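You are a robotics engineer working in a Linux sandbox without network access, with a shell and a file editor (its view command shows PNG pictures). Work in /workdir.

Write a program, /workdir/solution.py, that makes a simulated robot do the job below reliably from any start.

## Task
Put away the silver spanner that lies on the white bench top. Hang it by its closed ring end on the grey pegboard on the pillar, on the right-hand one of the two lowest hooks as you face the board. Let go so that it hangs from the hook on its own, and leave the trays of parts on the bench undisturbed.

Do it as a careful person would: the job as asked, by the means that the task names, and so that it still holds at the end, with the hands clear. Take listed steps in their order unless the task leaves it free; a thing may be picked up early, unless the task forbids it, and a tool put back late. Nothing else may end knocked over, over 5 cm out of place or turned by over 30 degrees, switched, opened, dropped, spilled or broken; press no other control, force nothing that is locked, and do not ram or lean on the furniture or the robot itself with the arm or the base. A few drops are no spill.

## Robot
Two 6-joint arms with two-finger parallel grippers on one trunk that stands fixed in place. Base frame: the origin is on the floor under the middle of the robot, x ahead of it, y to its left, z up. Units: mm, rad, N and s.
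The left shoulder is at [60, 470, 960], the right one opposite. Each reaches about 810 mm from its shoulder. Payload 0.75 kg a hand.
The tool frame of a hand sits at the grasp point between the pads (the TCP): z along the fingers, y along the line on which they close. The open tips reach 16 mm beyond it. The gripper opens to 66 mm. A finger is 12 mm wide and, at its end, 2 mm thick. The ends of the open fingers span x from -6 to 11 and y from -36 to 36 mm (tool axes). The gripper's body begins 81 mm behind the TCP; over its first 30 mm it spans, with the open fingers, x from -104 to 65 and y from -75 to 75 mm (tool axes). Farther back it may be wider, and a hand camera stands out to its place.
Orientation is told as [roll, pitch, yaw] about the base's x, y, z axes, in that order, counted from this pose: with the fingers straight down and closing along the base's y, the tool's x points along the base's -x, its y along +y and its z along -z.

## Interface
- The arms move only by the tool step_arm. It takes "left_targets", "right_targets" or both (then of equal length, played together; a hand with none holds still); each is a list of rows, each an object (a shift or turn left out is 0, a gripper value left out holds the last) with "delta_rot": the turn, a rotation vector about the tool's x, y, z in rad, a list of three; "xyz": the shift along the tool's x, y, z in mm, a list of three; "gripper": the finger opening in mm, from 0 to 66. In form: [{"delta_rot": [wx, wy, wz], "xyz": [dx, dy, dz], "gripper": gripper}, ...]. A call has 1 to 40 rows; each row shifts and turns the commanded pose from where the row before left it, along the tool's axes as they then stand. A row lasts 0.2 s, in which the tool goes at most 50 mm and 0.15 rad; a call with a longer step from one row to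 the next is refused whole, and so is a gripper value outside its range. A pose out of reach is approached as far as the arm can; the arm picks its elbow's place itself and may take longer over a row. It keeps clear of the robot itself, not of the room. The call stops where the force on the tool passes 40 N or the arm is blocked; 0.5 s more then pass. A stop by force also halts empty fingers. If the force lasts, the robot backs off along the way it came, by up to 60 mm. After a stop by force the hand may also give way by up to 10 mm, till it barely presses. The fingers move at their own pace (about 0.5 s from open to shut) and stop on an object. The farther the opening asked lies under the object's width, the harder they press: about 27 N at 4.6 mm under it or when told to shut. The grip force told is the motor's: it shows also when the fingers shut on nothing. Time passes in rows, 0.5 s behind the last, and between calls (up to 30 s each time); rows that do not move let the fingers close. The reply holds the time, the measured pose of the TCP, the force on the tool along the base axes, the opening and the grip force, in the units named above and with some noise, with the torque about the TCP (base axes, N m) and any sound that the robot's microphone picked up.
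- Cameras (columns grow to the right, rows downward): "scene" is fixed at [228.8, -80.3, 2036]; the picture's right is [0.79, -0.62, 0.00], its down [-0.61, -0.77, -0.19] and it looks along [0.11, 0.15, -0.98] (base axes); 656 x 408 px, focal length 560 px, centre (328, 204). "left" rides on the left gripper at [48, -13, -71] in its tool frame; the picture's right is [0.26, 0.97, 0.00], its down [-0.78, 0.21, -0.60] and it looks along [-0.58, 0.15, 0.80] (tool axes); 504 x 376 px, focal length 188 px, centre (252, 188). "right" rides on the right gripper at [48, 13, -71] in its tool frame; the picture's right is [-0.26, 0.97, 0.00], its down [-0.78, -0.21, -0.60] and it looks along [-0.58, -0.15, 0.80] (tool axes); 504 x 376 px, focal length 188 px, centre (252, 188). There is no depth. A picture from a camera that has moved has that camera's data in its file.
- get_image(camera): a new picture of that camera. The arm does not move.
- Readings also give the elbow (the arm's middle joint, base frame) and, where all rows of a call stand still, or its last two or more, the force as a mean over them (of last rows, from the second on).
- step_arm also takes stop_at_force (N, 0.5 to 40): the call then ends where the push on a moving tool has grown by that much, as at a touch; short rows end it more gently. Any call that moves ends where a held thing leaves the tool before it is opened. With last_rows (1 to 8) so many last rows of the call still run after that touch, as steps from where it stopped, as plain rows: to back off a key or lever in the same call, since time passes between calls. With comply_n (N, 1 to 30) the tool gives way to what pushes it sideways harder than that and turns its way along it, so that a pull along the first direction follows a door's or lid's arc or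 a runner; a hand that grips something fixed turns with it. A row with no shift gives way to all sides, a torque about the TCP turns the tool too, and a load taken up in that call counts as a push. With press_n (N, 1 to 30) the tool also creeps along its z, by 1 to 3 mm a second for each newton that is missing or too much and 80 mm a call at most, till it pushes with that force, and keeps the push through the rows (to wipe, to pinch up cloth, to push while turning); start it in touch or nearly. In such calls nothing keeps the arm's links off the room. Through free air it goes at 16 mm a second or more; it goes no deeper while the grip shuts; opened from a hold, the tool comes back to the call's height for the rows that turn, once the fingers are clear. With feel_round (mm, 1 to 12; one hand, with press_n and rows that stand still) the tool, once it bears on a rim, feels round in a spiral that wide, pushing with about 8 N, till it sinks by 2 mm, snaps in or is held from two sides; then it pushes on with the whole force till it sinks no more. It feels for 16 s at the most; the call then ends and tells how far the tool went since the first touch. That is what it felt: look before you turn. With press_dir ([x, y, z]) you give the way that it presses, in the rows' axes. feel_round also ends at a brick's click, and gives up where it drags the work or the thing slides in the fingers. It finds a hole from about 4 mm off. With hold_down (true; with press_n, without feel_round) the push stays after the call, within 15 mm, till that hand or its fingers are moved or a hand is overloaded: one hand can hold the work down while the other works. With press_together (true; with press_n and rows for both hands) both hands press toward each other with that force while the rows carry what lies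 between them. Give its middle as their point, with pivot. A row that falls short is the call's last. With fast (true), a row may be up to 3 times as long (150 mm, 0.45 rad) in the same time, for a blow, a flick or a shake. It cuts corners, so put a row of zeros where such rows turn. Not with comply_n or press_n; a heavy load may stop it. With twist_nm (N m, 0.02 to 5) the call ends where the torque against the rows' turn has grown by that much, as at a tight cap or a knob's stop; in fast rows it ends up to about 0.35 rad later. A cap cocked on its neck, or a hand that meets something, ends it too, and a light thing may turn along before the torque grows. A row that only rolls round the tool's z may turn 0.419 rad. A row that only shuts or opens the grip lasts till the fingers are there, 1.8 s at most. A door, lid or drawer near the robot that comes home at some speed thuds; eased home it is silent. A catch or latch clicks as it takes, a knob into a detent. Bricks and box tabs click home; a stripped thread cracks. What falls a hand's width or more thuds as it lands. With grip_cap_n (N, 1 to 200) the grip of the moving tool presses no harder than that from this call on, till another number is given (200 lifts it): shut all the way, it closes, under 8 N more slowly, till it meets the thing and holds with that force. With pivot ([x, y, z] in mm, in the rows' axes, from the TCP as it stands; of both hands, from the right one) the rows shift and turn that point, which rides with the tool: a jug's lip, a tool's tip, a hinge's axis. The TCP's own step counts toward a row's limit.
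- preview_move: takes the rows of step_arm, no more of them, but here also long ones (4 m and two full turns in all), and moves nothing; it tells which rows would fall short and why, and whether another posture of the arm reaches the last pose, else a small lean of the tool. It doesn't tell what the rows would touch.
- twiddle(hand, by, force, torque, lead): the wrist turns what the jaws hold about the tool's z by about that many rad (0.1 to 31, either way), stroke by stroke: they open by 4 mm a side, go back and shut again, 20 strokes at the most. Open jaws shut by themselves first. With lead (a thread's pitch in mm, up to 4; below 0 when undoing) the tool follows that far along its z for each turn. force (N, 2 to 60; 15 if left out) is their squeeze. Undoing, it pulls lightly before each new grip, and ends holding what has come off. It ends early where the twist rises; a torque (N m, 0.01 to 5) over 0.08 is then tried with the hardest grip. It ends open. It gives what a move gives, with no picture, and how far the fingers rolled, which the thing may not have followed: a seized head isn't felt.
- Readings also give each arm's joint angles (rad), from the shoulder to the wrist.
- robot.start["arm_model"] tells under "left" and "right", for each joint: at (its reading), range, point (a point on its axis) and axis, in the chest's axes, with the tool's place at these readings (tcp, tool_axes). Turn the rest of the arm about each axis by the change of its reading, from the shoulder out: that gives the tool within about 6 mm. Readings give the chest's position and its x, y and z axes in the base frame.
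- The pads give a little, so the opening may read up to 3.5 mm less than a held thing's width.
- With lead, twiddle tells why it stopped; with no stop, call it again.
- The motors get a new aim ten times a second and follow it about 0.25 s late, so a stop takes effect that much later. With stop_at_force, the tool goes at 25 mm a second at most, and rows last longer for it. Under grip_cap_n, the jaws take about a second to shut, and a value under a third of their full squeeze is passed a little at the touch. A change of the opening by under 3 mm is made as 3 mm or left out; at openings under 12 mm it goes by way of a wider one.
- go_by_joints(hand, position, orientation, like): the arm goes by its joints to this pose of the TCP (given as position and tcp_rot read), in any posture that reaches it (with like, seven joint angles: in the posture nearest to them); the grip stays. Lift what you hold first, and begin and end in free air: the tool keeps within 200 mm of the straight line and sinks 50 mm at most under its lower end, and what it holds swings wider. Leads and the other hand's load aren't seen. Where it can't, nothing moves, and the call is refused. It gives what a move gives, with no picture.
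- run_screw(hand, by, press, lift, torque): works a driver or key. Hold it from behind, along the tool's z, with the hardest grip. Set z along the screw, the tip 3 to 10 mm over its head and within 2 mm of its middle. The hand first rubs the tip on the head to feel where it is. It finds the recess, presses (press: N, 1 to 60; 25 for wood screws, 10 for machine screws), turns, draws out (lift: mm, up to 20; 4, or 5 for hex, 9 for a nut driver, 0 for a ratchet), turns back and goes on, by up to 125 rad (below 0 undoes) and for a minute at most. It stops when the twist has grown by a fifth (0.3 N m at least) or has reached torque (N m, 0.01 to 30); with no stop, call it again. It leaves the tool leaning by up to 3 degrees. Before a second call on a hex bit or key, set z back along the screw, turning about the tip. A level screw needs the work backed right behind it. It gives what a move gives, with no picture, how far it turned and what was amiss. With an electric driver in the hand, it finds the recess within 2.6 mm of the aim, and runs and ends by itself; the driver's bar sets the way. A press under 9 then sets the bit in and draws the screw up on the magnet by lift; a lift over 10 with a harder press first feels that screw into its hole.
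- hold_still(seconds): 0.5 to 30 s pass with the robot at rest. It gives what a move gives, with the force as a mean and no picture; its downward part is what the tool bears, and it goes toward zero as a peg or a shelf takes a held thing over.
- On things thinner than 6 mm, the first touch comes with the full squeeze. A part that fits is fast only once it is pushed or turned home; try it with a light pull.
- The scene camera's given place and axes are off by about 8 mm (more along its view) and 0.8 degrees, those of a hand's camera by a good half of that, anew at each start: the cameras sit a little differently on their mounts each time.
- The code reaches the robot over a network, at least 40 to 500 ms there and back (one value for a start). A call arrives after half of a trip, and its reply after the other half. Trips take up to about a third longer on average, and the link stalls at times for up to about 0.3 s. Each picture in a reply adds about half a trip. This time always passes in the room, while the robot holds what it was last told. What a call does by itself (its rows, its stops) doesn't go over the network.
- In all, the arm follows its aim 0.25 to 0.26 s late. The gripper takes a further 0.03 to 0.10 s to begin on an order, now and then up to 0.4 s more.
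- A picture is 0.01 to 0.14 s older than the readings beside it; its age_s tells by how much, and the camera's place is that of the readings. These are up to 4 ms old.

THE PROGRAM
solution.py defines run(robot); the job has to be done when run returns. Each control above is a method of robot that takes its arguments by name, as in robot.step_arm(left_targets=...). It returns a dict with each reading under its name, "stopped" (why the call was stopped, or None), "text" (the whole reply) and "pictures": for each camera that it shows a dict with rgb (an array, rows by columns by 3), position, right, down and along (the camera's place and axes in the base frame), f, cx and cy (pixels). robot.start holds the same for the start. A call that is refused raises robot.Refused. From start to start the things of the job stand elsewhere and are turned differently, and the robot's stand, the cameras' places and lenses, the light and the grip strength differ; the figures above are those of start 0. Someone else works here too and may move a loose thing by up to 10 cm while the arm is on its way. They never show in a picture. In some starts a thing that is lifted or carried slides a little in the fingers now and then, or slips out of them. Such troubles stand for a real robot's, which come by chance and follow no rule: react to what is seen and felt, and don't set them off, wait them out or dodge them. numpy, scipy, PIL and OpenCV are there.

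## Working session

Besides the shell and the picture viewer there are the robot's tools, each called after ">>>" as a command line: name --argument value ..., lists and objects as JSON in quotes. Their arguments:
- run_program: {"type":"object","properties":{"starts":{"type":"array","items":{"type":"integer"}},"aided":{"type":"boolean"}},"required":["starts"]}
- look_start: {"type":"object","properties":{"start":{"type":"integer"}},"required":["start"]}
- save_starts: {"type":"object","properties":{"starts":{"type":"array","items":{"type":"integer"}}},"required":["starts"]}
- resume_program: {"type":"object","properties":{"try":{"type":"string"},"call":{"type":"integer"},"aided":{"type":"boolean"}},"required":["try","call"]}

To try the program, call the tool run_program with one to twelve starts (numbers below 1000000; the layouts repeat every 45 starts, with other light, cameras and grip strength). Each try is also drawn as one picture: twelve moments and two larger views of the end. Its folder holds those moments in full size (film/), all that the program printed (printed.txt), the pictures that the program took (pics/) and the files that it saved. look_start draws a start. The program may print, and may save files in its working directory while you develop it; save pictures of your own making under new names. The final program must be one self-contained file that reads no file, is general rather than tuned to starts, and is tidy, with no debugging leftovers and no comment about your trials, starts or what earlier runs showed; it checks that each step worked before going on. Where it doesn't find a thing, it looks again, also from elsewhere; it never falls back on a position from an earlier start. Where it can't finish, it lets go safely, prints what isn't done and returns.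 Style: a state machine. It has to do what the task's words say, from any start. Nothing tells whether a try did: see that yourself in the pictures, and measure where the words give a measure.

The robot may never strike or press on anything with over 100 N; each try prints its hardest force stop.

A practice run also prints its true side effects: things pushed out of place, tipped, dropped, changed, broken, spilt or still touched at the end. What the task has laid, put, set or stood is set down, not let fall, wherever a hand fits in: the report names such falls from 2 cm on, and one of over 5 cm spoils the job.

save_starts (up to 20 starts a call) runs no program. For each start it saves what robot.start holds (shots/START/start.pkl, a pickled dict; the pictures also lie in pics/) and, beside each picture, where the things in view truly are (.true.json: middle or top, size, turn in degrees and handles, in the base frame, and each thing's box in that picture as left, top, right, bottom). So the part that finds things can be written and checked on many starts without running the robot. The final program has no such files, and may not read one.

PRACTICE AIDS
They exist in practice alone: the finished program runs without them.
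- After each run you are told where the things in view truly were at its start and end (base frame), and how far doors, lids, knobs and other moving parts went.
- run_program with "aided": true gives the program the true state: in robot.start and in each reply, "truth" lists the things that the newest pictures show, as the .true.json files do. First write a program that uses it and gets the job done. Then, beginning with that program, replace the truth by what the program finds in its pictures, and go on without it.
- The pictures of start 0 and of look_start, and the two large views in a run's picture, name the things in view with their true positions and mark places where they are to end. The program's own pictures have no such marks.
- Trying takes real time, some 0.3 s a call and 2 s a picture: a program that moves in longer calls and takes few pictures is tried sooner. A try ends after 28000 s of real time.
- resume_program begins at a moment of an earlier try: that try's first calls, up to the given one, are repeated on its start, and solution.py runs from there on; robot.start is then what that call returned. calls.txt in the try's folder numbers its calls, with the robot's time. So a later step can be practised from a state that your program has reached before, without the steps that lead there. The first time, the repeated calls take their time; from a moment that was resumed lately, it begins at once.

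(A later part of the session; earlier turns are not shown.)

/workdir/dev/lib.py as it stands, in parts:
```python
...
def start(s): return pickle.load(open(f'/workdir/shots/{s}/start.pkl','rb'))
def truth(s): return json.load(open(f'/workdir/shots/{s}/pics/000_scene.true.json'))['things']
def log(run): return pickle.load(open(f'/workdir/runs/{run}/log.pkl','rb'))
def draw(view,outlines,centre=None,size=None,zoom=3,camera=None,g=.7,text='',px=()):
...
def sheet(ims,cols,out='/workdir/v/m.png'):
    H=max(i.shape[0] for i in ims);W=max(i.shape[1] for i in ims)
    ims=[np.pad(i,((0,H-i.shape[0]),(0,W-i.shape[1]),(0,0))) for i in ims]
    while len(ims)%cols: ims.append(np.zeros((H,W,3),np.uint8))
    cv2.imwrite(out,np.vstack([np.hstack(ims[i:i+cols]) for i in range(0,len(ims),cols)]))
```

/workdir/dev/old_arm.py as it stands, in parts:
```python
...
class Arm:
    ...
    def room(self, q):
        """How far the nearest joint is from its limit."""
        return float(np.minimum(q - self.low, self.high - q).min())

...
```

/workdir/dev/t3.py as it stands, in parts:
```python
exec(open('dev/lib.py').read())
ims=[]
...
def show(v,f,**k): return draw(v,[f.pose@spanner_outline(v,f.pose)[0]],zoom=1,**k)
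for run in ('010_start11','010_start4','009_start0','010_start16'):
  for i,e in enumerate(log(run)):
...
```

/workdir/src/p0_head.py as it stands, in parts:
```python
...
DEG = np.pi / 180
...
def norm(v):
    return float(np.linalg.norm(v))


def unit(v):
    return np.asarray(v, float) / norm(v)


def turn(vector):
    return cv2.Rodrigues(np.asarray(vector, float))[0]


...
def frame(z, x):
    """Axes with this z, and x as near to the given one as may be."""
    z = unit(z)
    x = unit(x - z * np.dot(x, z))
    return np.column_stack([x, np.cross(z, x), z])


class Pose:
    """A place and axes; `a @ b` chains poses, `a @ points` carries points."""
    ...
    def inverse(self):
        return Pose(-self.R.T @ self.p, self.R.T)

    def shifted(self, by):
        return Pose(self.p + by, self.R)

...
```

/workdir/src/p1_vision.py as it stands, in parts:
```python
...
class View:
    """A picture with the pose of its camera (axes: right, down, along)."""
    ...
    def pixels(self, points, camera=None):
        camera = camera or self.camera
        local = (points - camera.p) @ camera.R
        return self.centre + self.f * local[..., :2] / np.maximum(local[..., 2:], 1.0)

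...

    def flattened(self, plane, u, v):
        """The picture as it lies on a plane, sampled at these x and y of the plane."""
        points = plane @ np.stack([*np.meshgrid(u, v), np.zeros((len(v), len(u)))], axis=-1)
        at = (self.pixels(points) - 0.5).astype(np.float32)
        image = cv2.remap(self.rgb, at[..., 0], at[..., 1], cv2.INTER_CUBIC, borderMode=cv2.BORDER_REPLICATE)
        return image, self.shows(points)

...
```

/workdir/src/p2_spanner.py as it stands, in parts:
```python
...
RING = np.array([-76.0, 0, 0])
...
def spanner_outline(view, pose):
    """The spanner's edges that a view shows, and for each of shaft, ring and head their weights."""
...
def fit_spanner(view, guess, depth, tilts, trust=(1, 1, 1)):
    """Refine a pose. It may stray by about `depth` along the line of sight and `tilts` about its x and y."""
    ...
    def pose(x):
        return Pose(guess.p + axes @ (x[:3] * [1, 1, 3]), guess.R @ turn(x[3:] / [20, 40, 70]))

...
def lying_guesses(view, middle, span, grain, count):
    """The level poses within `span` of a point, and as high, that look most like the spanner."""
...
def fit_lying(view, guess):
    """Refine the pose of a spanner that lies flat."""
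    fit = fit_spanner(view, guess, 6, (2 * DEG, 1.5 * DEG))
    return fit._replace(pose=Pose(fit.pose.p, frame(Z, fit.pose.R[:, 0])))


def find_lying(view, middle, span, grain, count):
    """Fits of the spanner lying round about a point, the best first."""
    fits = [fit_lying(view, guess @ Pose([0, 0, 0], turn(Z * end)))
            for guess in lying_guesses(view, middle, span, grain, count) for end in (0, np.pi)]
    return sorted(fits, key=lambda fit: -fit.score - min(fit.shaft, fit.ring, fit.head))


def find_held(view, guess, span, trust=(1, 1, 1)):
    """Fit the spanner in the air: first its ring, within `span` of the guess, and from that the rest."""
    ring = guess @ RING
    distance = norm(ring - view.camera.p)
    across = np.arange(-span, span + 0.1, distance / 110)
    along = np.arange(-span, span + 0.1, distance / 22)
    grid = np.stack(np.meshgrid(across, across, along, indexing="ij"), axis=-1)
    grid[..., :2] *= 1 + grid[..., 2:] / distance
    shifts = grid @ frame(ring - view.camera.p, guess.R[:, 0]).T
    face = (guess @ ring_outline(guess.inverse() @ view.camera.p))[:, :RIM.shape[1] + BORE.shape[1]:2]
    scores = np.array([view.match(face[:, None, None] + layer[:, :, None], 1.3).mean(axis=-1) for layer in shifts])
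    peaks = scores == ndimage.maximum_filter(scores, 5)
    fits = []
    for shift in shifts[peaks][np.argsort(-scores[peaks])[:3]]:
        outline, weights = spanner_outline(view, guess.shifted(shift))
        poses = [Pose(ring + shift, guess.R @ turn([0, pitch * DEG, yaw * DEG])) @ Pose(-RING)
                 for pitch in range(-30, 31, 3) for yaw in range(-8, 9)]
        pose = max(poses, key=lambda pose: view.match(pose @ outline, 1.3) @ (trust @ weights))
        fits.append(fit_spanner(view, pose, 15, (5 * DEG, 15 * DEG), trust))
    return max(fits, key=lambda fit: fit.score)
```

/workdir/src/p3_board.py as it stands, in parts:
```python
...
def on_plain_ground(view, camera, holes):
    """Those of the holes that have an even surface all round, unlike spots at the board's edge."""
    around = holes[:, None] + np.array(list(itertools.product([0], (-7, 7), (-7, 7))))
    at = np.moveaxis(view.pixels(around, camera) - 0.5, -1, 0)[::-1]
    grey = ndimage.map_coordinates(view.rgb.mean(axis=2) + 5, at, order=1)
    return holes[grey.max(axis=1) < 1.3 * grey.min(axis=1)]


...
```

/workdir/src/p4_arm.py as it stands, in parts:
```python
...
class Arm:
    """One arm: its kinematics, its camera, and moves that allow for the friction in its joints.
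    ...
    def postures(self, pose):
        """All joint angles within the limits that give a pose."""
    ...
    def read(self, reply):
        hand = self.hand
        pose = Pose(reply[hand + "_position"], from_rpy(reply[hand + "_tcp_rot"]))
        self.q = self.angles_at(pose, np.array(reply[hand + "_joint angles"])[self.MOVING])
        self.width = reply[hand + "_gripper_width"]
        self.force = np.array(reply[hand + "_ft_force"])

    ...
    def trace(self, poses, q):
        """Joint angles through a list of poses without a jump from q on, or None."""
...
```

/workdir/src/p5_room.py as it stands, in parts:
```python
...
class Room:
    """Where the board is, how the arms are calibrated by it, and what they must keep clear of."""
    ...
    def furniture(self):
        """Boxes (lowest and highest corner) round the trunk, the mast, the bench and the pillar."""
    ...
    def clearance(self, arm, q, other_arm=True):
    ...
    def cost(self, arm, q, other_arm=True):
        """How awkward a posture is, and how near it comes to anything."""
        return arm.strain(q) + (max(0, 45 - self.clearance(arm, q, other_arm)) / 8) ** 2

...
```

View /workdir/v/m.png

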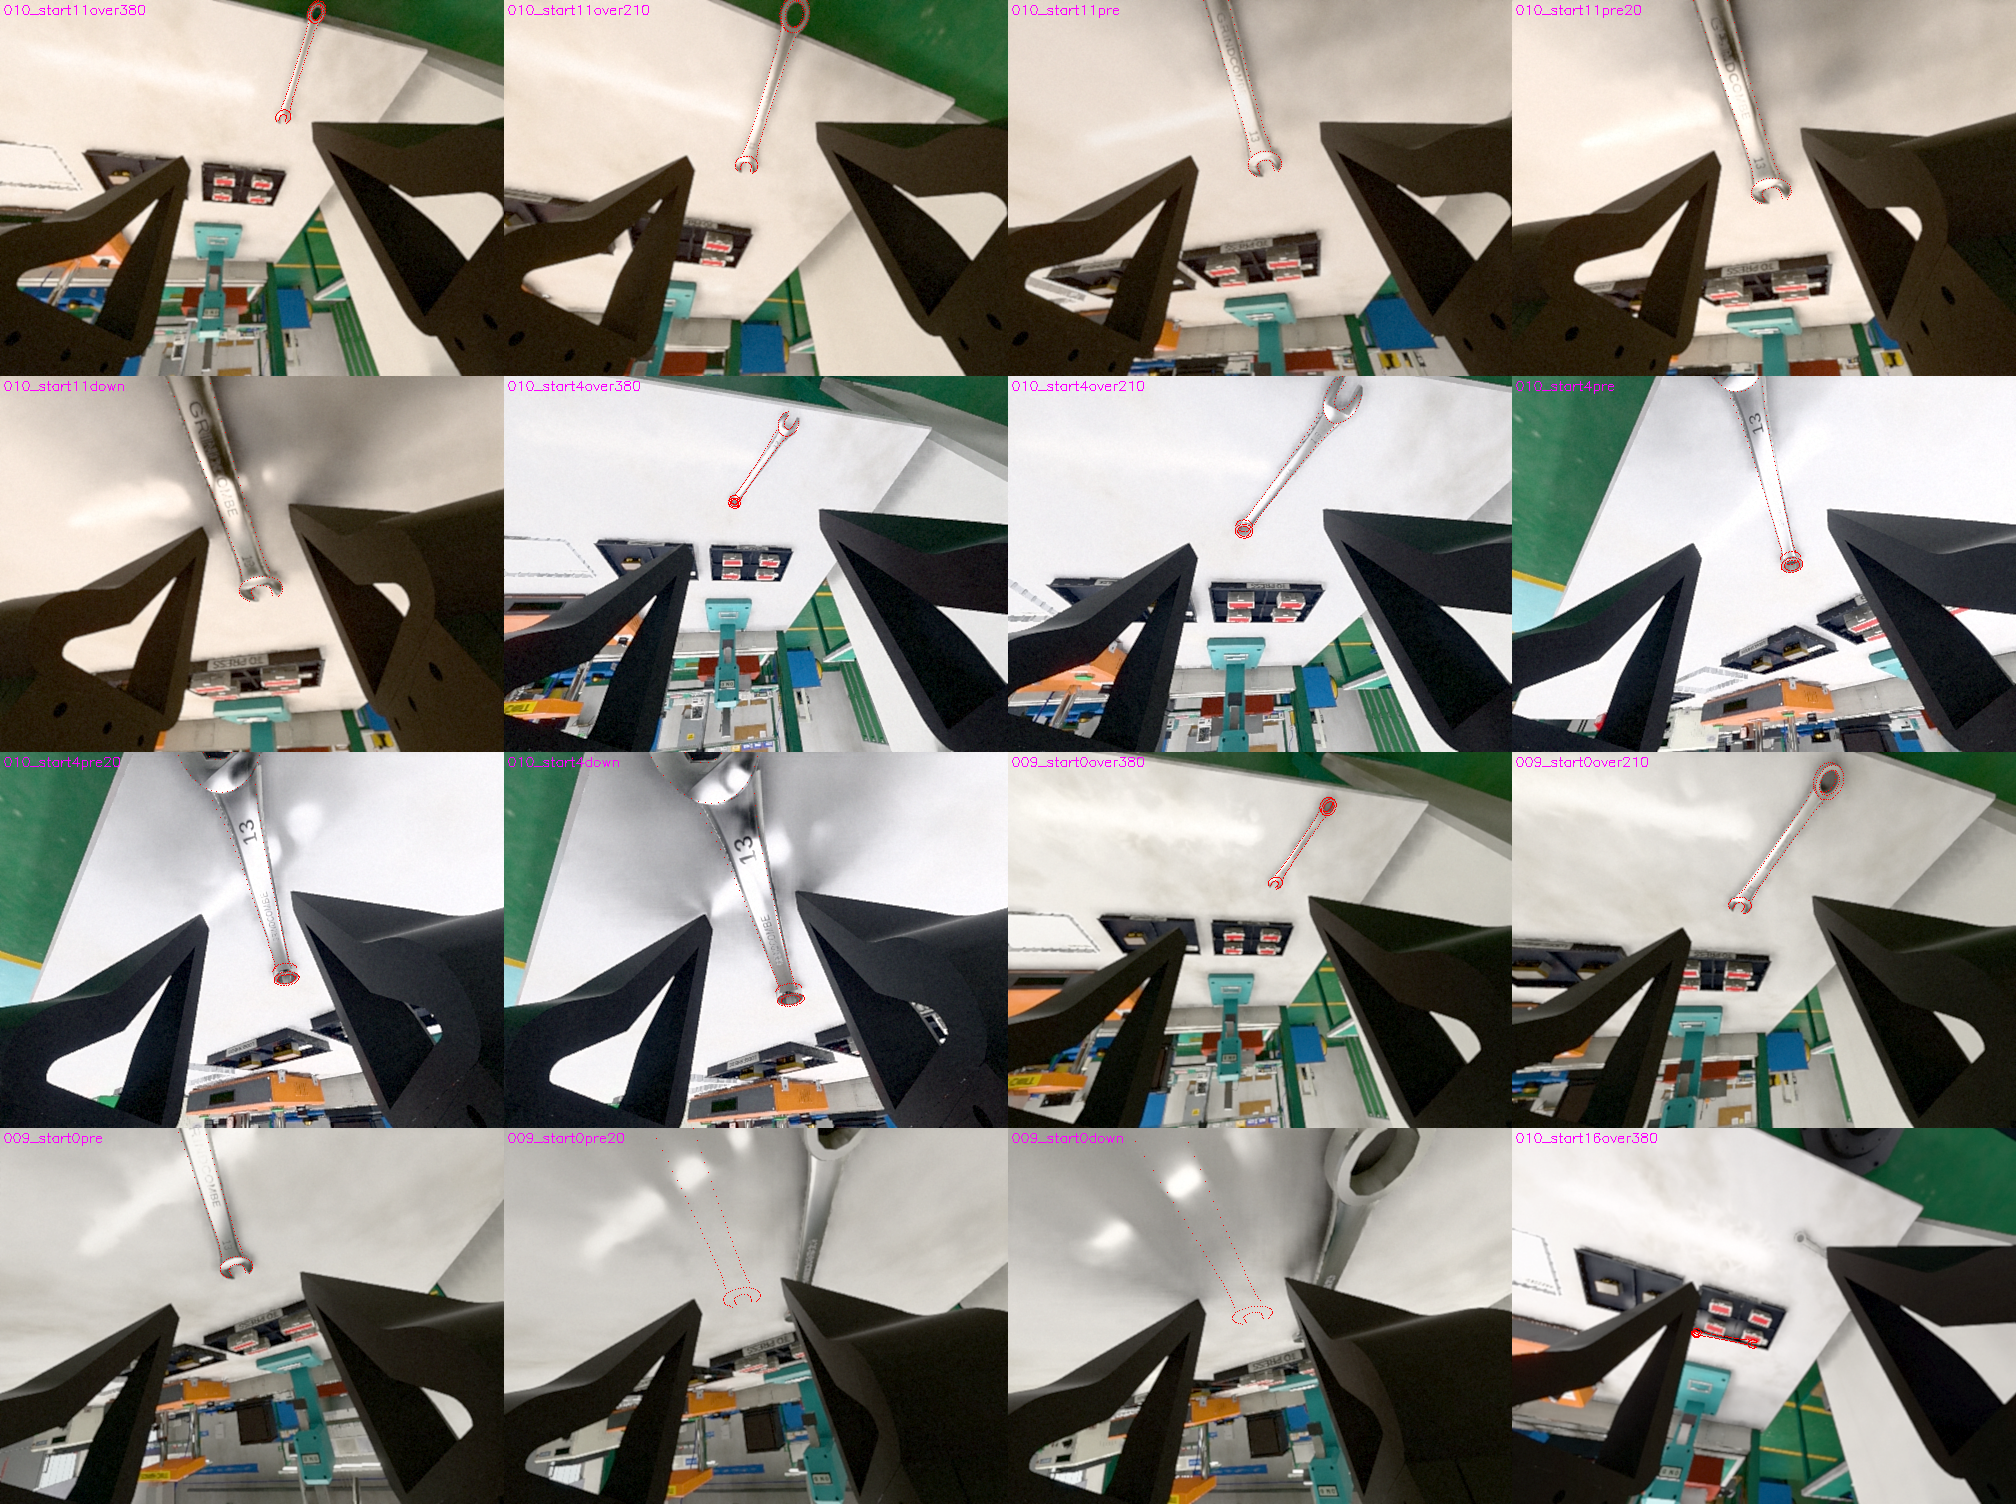

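```bash
cd /workdir; python3 - <<'E'
s=open('src/p1_vision.py').read()
s=s.replace('''    def flattened(self''','''    def brightness(self, points, camera=None):
        at = np.moveaxis(self.pixels(points, camera) - 0.5, -1, 0)[::-1]
        return ndimage.map_coordinates(self.rgb.mean(axis=2) + 5, at, order=1, mode="nearest")

    def flattened(self''')
open('src/p1_vision.py','w').write(s)
s=open('src/p3_board.py').read()
s=s.replace('''    at = np.moveaxis(view.pixels(around, camera) - 0.5, -1, 0)[::-1]
    grey = ndimage.map_coordinates(view.rgb.mean(axis=2) + 5, at, order=1)
''','''    grey = view.brightness(around, camera)
''')
open('src/p3_board.py','w').write(s)
s=open('src/p2_spanner.py').read()
a=s.index('def find_lying'); b=s.index('def find_held')
s=s[:a]+'''def find_lying(view, middle, span, grain, count):
    """Fits of the spanner lying round about a point, the best first.

    All its parts have to show, and the ground should be alike on both its sides, unlike at an edge.
    """
    def judged(fit):
        left, right = (view.brightness(fit.pose @ (np.outer(range(-55, 50, 5), X) + side * Y)) for side in (14, -14))
        alike = np.mean(np.abs(np.log(left / right)) < 0.4)
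        return fit._replace(score=(2 * fit.score + min(fit.shaft, fit.ring, fit.head)) / 3 * (0.6 + 0.4 * alike))

    fits = [max((judged(fit_lying(view, guess @ Pose([0, 0, 0], turn(Z * end)))) for end in (0, np.pi)),
                key=lambda fit: fit.score) for guess in lying_guesses(view, middle, span, grain, count)]
    return sorted(fits, key=lambda fit: -fit.score)


'''+s[b:]
open('src/p2_spanner.py','w').write(s)
E
python3 dev/t3.py | grep -A4 over | grep -v pre; cat > dev/t4.py <<'E'
exec(open('dev/lib.py').read())
ims=[]
def V(e): return View(e['pic'],Pose(*e['cam']))
def show(v,f,**k): return draw(v,[f.pose@spanner_outline(v,f.pose)[0]],zoom=1.5,centre=(240,188),size=(260,376),g=.5,**k)
Lg=log('010_start11')
for i in (11,12,15):
    e=Lg[i]; v=V(e); T=Pose(*e['tool']); g=T@Pose(*Lg[12]['load'])
    fs=[fit_spanner(v,g@Pose([20,0,0],turn(Y*p*DEG))@Pose([-20+dx,0,0]),3,(2*DEG,15*DEG)) for p in (-15,-7,0,7,15) for dx in (-5,0,5)]
    f=max(fs,key=lambda f:f.score); h=T.inverse()@f.pose; print(i,h@np.array([20,0,0]),h.R[:,0],np.array(f[1:]),'planned',Pose(*Lg[12]['load'])@np.array([20,0,0]),Lg[12]['load'][1][:,0]); ims.append(show(v,f))
for i in (13,14,16,17,18,20,21,22,23):
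    e=Lg[i]; v=V(e); T=Pose(*e['tool']); t=time.time()
    f=find_held(v,Pose(*e['S']),30) if 'S' in e else find_held(v,T@h,10,np.array([.4,1,.3]))
    h=T.inverse()@f.pose
    print(i,round(time.time()-t,1),np.array(f[1:]),f.pose@RING,f.pose.p,e['sp']['centre'],h@RING,h.R[:,0],h.R[:,2],round(np.degrees(np.arccos(f.pose.R[2,2])),1),e['sp']['tilt'])
    ims.append(show(v,f))
sheet(ims,5)
E
python3 dev/t4.py
```

```text
010_start11 3 over380 2.3
     [-7.29 -0.66  3.2 ] -1.8 [0.4  0.57 0.59 0.26]
     [207.53 -71.45  -2.48] 87.9 [0.21 0.62 0.24 0.39]
     [-48.95 259.31   0.37] 82.8 [0.18 0.9  0.25 0.09]
     [-69.36  78.14   0.56] 79.2 [0.17 0.42 0.61 0.13]
010_start11 7 over210 2.1
     [ 3.09 -4.61  1.75] -1.4 [0.48 0.67 0.7  0.33]
     [-67.58  73.88   3.66] 87.4 [0.15 0.42 0.55 0.09]
     [ 1.87 -4.1   2.66] -0.5 [0.63 0.71 0.   0.57]
--
010_start4 3 over380 2.5
     [5.8  2.55 3.66] 1.6 [0.46 0.7  0.34 0.54]
     [-268.03   91.73   -1.84] 119.3 [0.24 0.7  0.27 0.42]
     [-168.27  -94.01   -6.64] -60.3 [0.22 0.66 0.22 0.44]
     [-278.69  121.41   -4.01] -54.0 [0.21 0.63 0.27 0.26]
010_start4 7 over210 2.2
     [12.74 -3.5   0.57] 2.0 [0.54 0.74 0.46 0.54]
     [-15.61  -5.77  -1.19] -179.0 [0.24 0.8  0.15 0.04]
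     [12.96 -3.89 -1.97] 1.1 [0.66 0.79 0.51 0.29]
--
009_start0 3 over380 2.4
     [ 6.48 -5.2   5.14] -1.1 [0.49 0.74 0.57 0.36]
     [ 283.12 -207.61   -0.48] -71.0 [0.24 0.71 0.28 0.42]
     [216.22  -4.27  -4.03] 108.7 [0.22 0.68 0.23 0.41]
     [-149.25  208.27    0.11] 99.4 [0.17 0.93 0.17 0.06]
009_start0 7 over210 2.1
     [ 5.38 -3.92 -1.78] -0.7 [0.57 0.82 0.5  0.5 ]
     [-114.08   60.4    -5.63] 124.8 [0.15 0.12 0.51 0.18]
     [ 3.1  -6.14 -2.34] 1.6 [0.72 0.81 0.   0.67]
--
010_start16 3 over380 2.3
     [-100.89 -280.99   -1.69] 16.5 [0.25 0.7  0.21 0.26]
     [-7.35 38.94  0.28] 18.4 [0.22 0.41 0.55 0.2 ]
     [-250.9  -333.46    3.09] 76.0 [0.18 0.57 0.12 0.15]
     [-119.91 -284.22    1.99] 3.1 [0.16 0.68 0.06 0.21]
11 [ 6.62  1.12 11.7 ] [-0.98  0.01  0.19] [0.61 0.7  0.   0.56] planned [ 8.42  0.   12.56] [-0.99 -0.    0.17]
12 [ 6.77 -0.37 16.19] [-1.    0.05  0.08] [0.55 0.72 0.   0.42] planned [ 8.42  0.   12.56] [-0.99 -0.    0.17]
15 [ 2.48  1.5  10.72] [-1.   -0.    0.09] [0.55 0.71 0.   0.43] planned [ 8.42  0.   12.56] [-0.99 -0.    0.17]
13 0.4 [0.53 0.61 0.48 0.48] [ 117.24  -14.79 1246.67] [ 114.06    1.62 1172.53] [114.0, 4.0, 1174.0] [37.64  6.45 87.97] [-0.99 -0.02 -0.14] [-0.14  0.02  0.99] 102.6 100
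14 0.5 [0.59 0.56 0.53 0.69] [ 115.96  -14.66 1246.44] [ 113.13    0.75 1172.07] [113.0, 4.0, 1174.0] [40.08  5.98 43.24] [-0.99 -0.   -0.12] [-0.12  0.    0.99] 101.7 100
16 1.1 [0.59 0.5  0.66 0.61] [ 114.73  -14.55 1246.31] [ 112.09    0.   1171.76] [113.0, 4.0, 1174.0] [41.    6.36 -6.03] [-0.99 -0.01 -0.1 ] [-0.1  -0.05  0.99] 101.0 100
17 0.4 [0.6  0.63 0.7  0.21] [ 118.61  -11.5  1247.14] [ 114.09    0.14 1172.18] [116.0, 4.0, 1175.0] [40.85  0.05 -7.85] [-1.    0.02 -0.08] [-0.08 -0.03  1.  ] 99.5 99
18 0.4 [0.57 0.63 0.66 0.22] [ 120.9   -11.85 1247.72] [ 116.46   -0.21 1172.75] [119.0, 4.0, 1175.0] [40.85  0.04 -7.63] [-1.    0.02 -0.08] [-0.08 -0.02  1.  ] 99.4 99
20 0.4 [0.59 0.53 0.75 0.13] [ 261.44  140.54 1277.44] [ 218.45  138.2  1214.81] [217.0, 144.0, 1218.0] [40.64  0.21 -7.11] [-1.    0.02 -0.09] [-0.09 -0.04  1.  ] 124.5 123
21 0.4 [0.6  0.53 0.76 0.14] [ 300.68  138.65 1282.2 ] [ 257.24  137.75 1219.85] [255.0, 144.0, 1224.0] [40.66  0.27 -7.26] [-1.    0.02 -0.08] [-0.08 -0.03  1.  ] 124.9 124
22 0.4 [0.61 0.53 0.78 0.15] [ 311.91  137.67 1272.84] [ 258.38  136.58 1218.9 ] [256.0, 143.0, 1224.0] [40.64  0.4  -7.02] [-1.    0.02 -0.09] [-0.09 -0.02  1.  ] 134.8 133
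23 0.4 [0.68 0.64 0.85 0.16] [ 297.11  138.41 1247.52] [ 285.24  137.44 1172.45] [282.0, 144.0, 1176.0] [40.69  0.43 -6.86] [-1.    0.02 -0.07] [-0.07 -0.02  1.  ] 99.0 99
```

View /workdir/v/m.png

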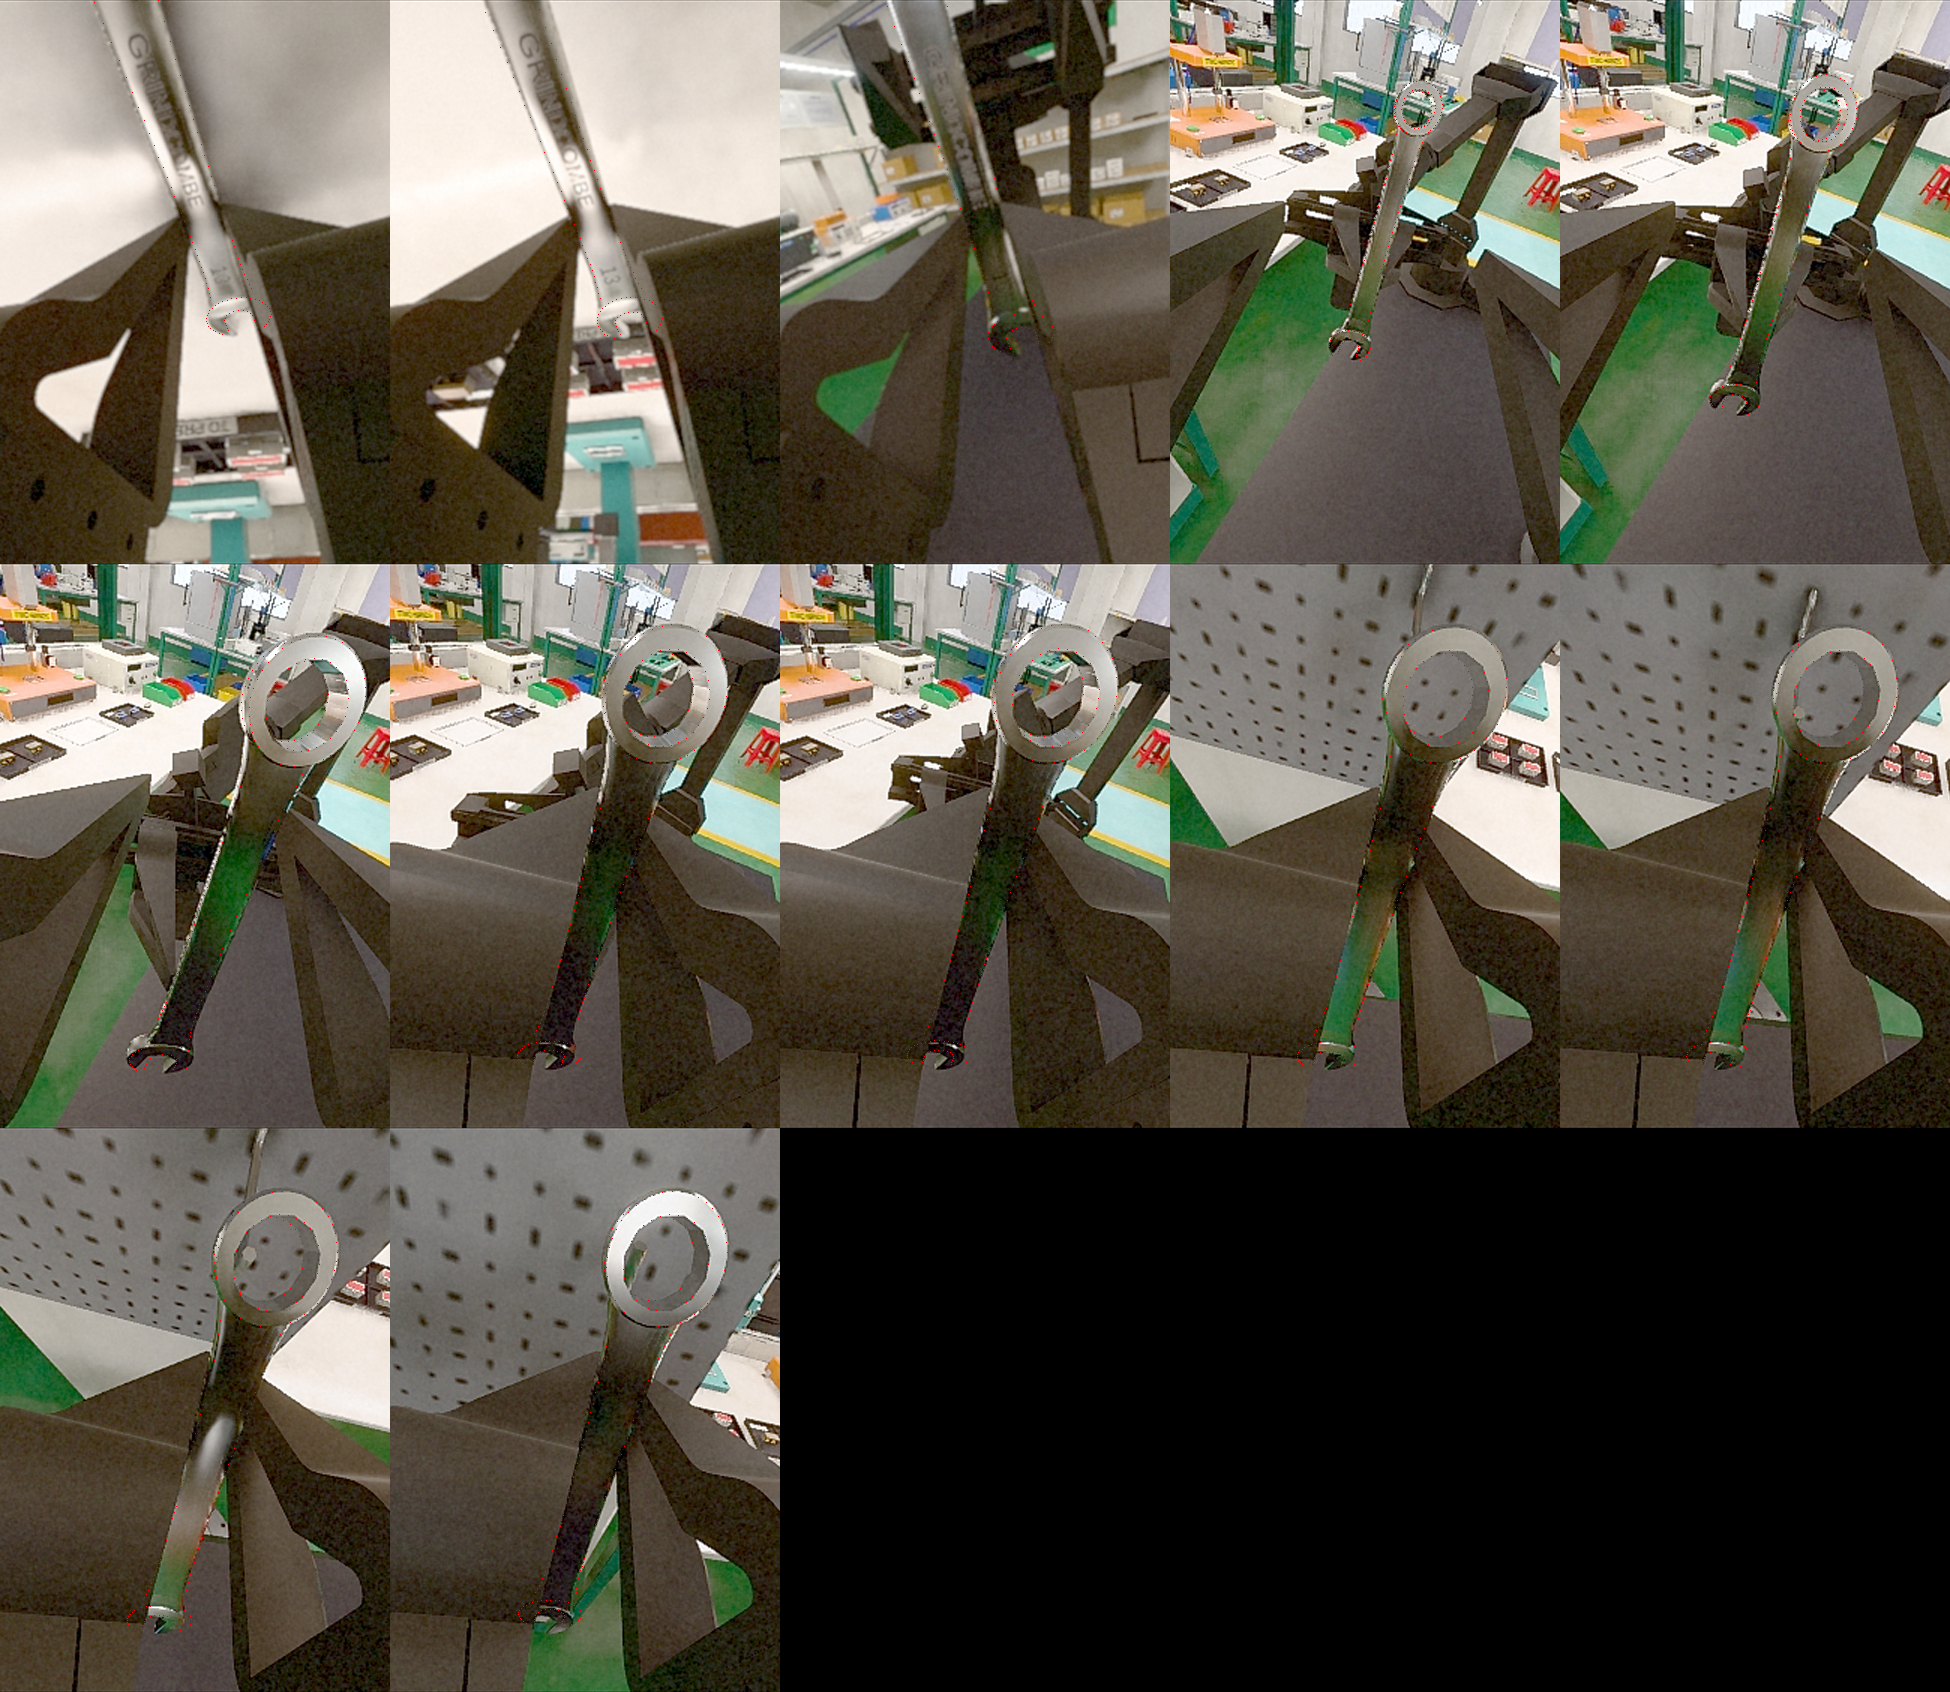

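```bash
cd /workdir; cat > dev/t5.py <<'E'
exec(open('dev/lib.py').read())
class Rb: pass
def grasps(sp):
    for sg,psi,t,rho in itertools.product((1,-1),range(-20,21,5),range(0,46,5),(-4,-2,0,2,4)):
        R=frame(-Z,turn(Z*psi*DEG)@(sg*sp.R[:,0]))@turn(-Y*t*DEG)@turn(X*rho*DEG)
        yield Pose(sp@np.array([20,0,-4])-R@np.array([4.5+4.5*min(1,t/10),0,16.5]),R),(psi/12)**2+(t/20)**2+(rho/4)**2,(sg,psi,t,rho)
for s in range(30):
    rb=Rb(); rb.start=start(s); L=Arm(rb,'left'); R=Arm(rb,'right'); room=Room([L,R])
    T={t['name']:t for t in truth(s)}; h=T['bottom right pegboard hook']['top']; sp=T['spanner']
    room.corner=np.array([h[0]+54,h[1]-75,1016.5]); room.boxes=room.furniture()
    S=Pose(sp['centre'],turn(Z*sp['yaw']*DEG)); w=(S@np.array([20,0,0])-R.shoulder)[:2]
    ang=np.degrees(np.arccos(abs(unit(w)@S.R[:2,0])))
    o=[(c+room.cost(R,q2),g,q2,k,q) for g,c,k in grasps(S) for q in R.postures(g) for q2 in (R.trace([g.shifted(Z*40)],q) or [])]
    b=min(o,key=lambda b:b[0]) if o else None
    print(s,round(norm(w)),round(ang),'edge',sp['centre'][0]-h[0]-80,b and (round(b[0],1),b[3],b[4][2].round(2),b[2][2].round(2),round(room.clearance(R,b[2]))), 'L clear',round(room.clearance(L,L.q)))
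E
python3 dev/t5.py
```

```text
0 615 46 edge 84.0 (np.float64(3.2), (-1, 5, 30, -2), np.float64(1.15), np.float64(1.12), 40) L clear 66
1 505 21 edge 70.0 (np.float64(0.5), (1, 0, 0, 0), np.float64(1.32), np.float64(1.29), 40) L clear 101
2 573 51 edge 76.0 (np.float64(1.4), (-1, 0, 20, 0), np.float64(1.16), np.float64(1.13), 41) L clear -1
3 619 43 edge 142.0 (np.float64(3.3), (-1, -5, 30, 2), np.float64(1.14), np.float64(1.11), 40) L clear 66
4 553 52 edge 77.0 (np.float64(0.8), (1, 0, 10, 0), np.float64(1.15), np.float64(1.11), 40) L clear 66
5 654 61 edge 196.0 (np.float64(17.5), (-1, -20, 45, 4), np.float64(1.14), np.float64(1.13), 22) L clear 33
6 574 45 edge 118.0 (np.float64(1.3), (1, 0, 20, 0), np.float64(1.19), np.float64(1.16), 41) L clear 142
7 568 48 edge 103.0 (np.float64(1.1), (1, 0, 15, 0), np.float64(1.14), np.float64(1.1), 40) L clear 101
8 574 82 edge 105.0 (np.float64(4.1), (1, 10, 20, -4), np.float64(1.1), np.float64(1.06), 39) L clear 141
9 541 58 edge 93.0 (np.float64(0.6), (1, 0, 10, 0), np.float64(1.21), np.float64(1.18), 40) L clear 66
10 606 87 edge 165.0 (np.float64(10.3), (1, -20, 40, 4), np.float64(1.04), np.float64(1.02), 39) L clear 72
11 550 29 edge 58.0 (np.float64(0.6), (-1, 0, 10, 0), np.float64(1.22), np.float64(1.19), 40) L clear 32
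12 610 39 edge 162.0 (np.float64(2.6), (1, 0, 30, 0), np.float64(1.16), np.float64(1.13), 40) L clear 66
13 669 69 edge 130.0 (np.float64(18.8), (-1, -20, 45, 4), np.float64(0.88), np.float64(0.86), 38) L clear 129
14 671 75 edge 136.0 (np.float64(33.5), (-1, 20, 45, -4), np.float64(0.71), np.float64(0.7), 34) L clear 101
15 627 44 edge 138.0 (np.float64(3.8), (-1, -5, 35, 0), np.float64(1.12), np.float64(1.1), 40) L clear 32
16 532 34 edge 122.0 (np.float64(0.5), (1, 0, 0, 0), np.float64(1.2), np.float64(1.16), 40) L clear 43
17 541 44 edge 146.0 (np.float64(0.5), (1, 0, 5, 0), np.float64(1.17), np.float64(1.13), 40) L clear 72
18 649 76 edge 125.0 (np.float64(16.8), (1, 20, 45, -4), np.float64(0.91), np.float64(0.9), 38) L clear 0
19 655 40 edge 116.0 (np.float64(5.5), (-1, -10, 40, 0), np.float64(1.1), np.float64(1.08), 40) L clear 32
20 616 69 edge 131.0 (np.float64(6.5), (1, 15, 35, -2), np.float64(1.07), np.float64(1.04), 39) L clear 66
21 511 76 edge 24.0 (np.float64(0.5), (1, 0, 0, 0), np.float64(1.32), np.float64(1.28), 40) L clear 66
22 572 62 edge 167.0 (np.float64(1.8), (1, 5, 20, 0), np.float64(1.13), np.float64(1.09), 41) L clear 72
23 527 50 edge 88.0 (np.float64(0.5), (-1, 0, 0, 0), np.float64(1.22), np.float64(1.19), 40) L clear 101
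24 645 40 edge 147.0 (np.float64(4.7), (-1, 5, 40, 0), np.float64(1.12), np.float64(1.11), 40) L clear 66
25 508 56 edge 86.0 (np.float64(0.5), (1, 0, 0, 0), np.float64(1.35), np.float64(1.31), 40) L clear 72
26 640 75 edge 149.0 (np.float64(11.5), (-1, -20, 45, 4), np.float64(1.03), np.float64(1.02), 38) L clear 101
27 635 50 edge 152.0 (np.float64(5.3), (-1, -10, 35, 2), np.float64(1.09), np.float64(1.06), 39) L clear 66
28 676 74 edge 197.0 (np.float64(43.8), (-1, -20, 45, 4), np.float64(0.69), np.float64(0.67), 21) L clear 66
29 662 53 edge 182.0 (np.float64(10.2), (-1, -15, 45, 4), np.float64(1.12), np.float64(1.11), 33) L clear 66
```

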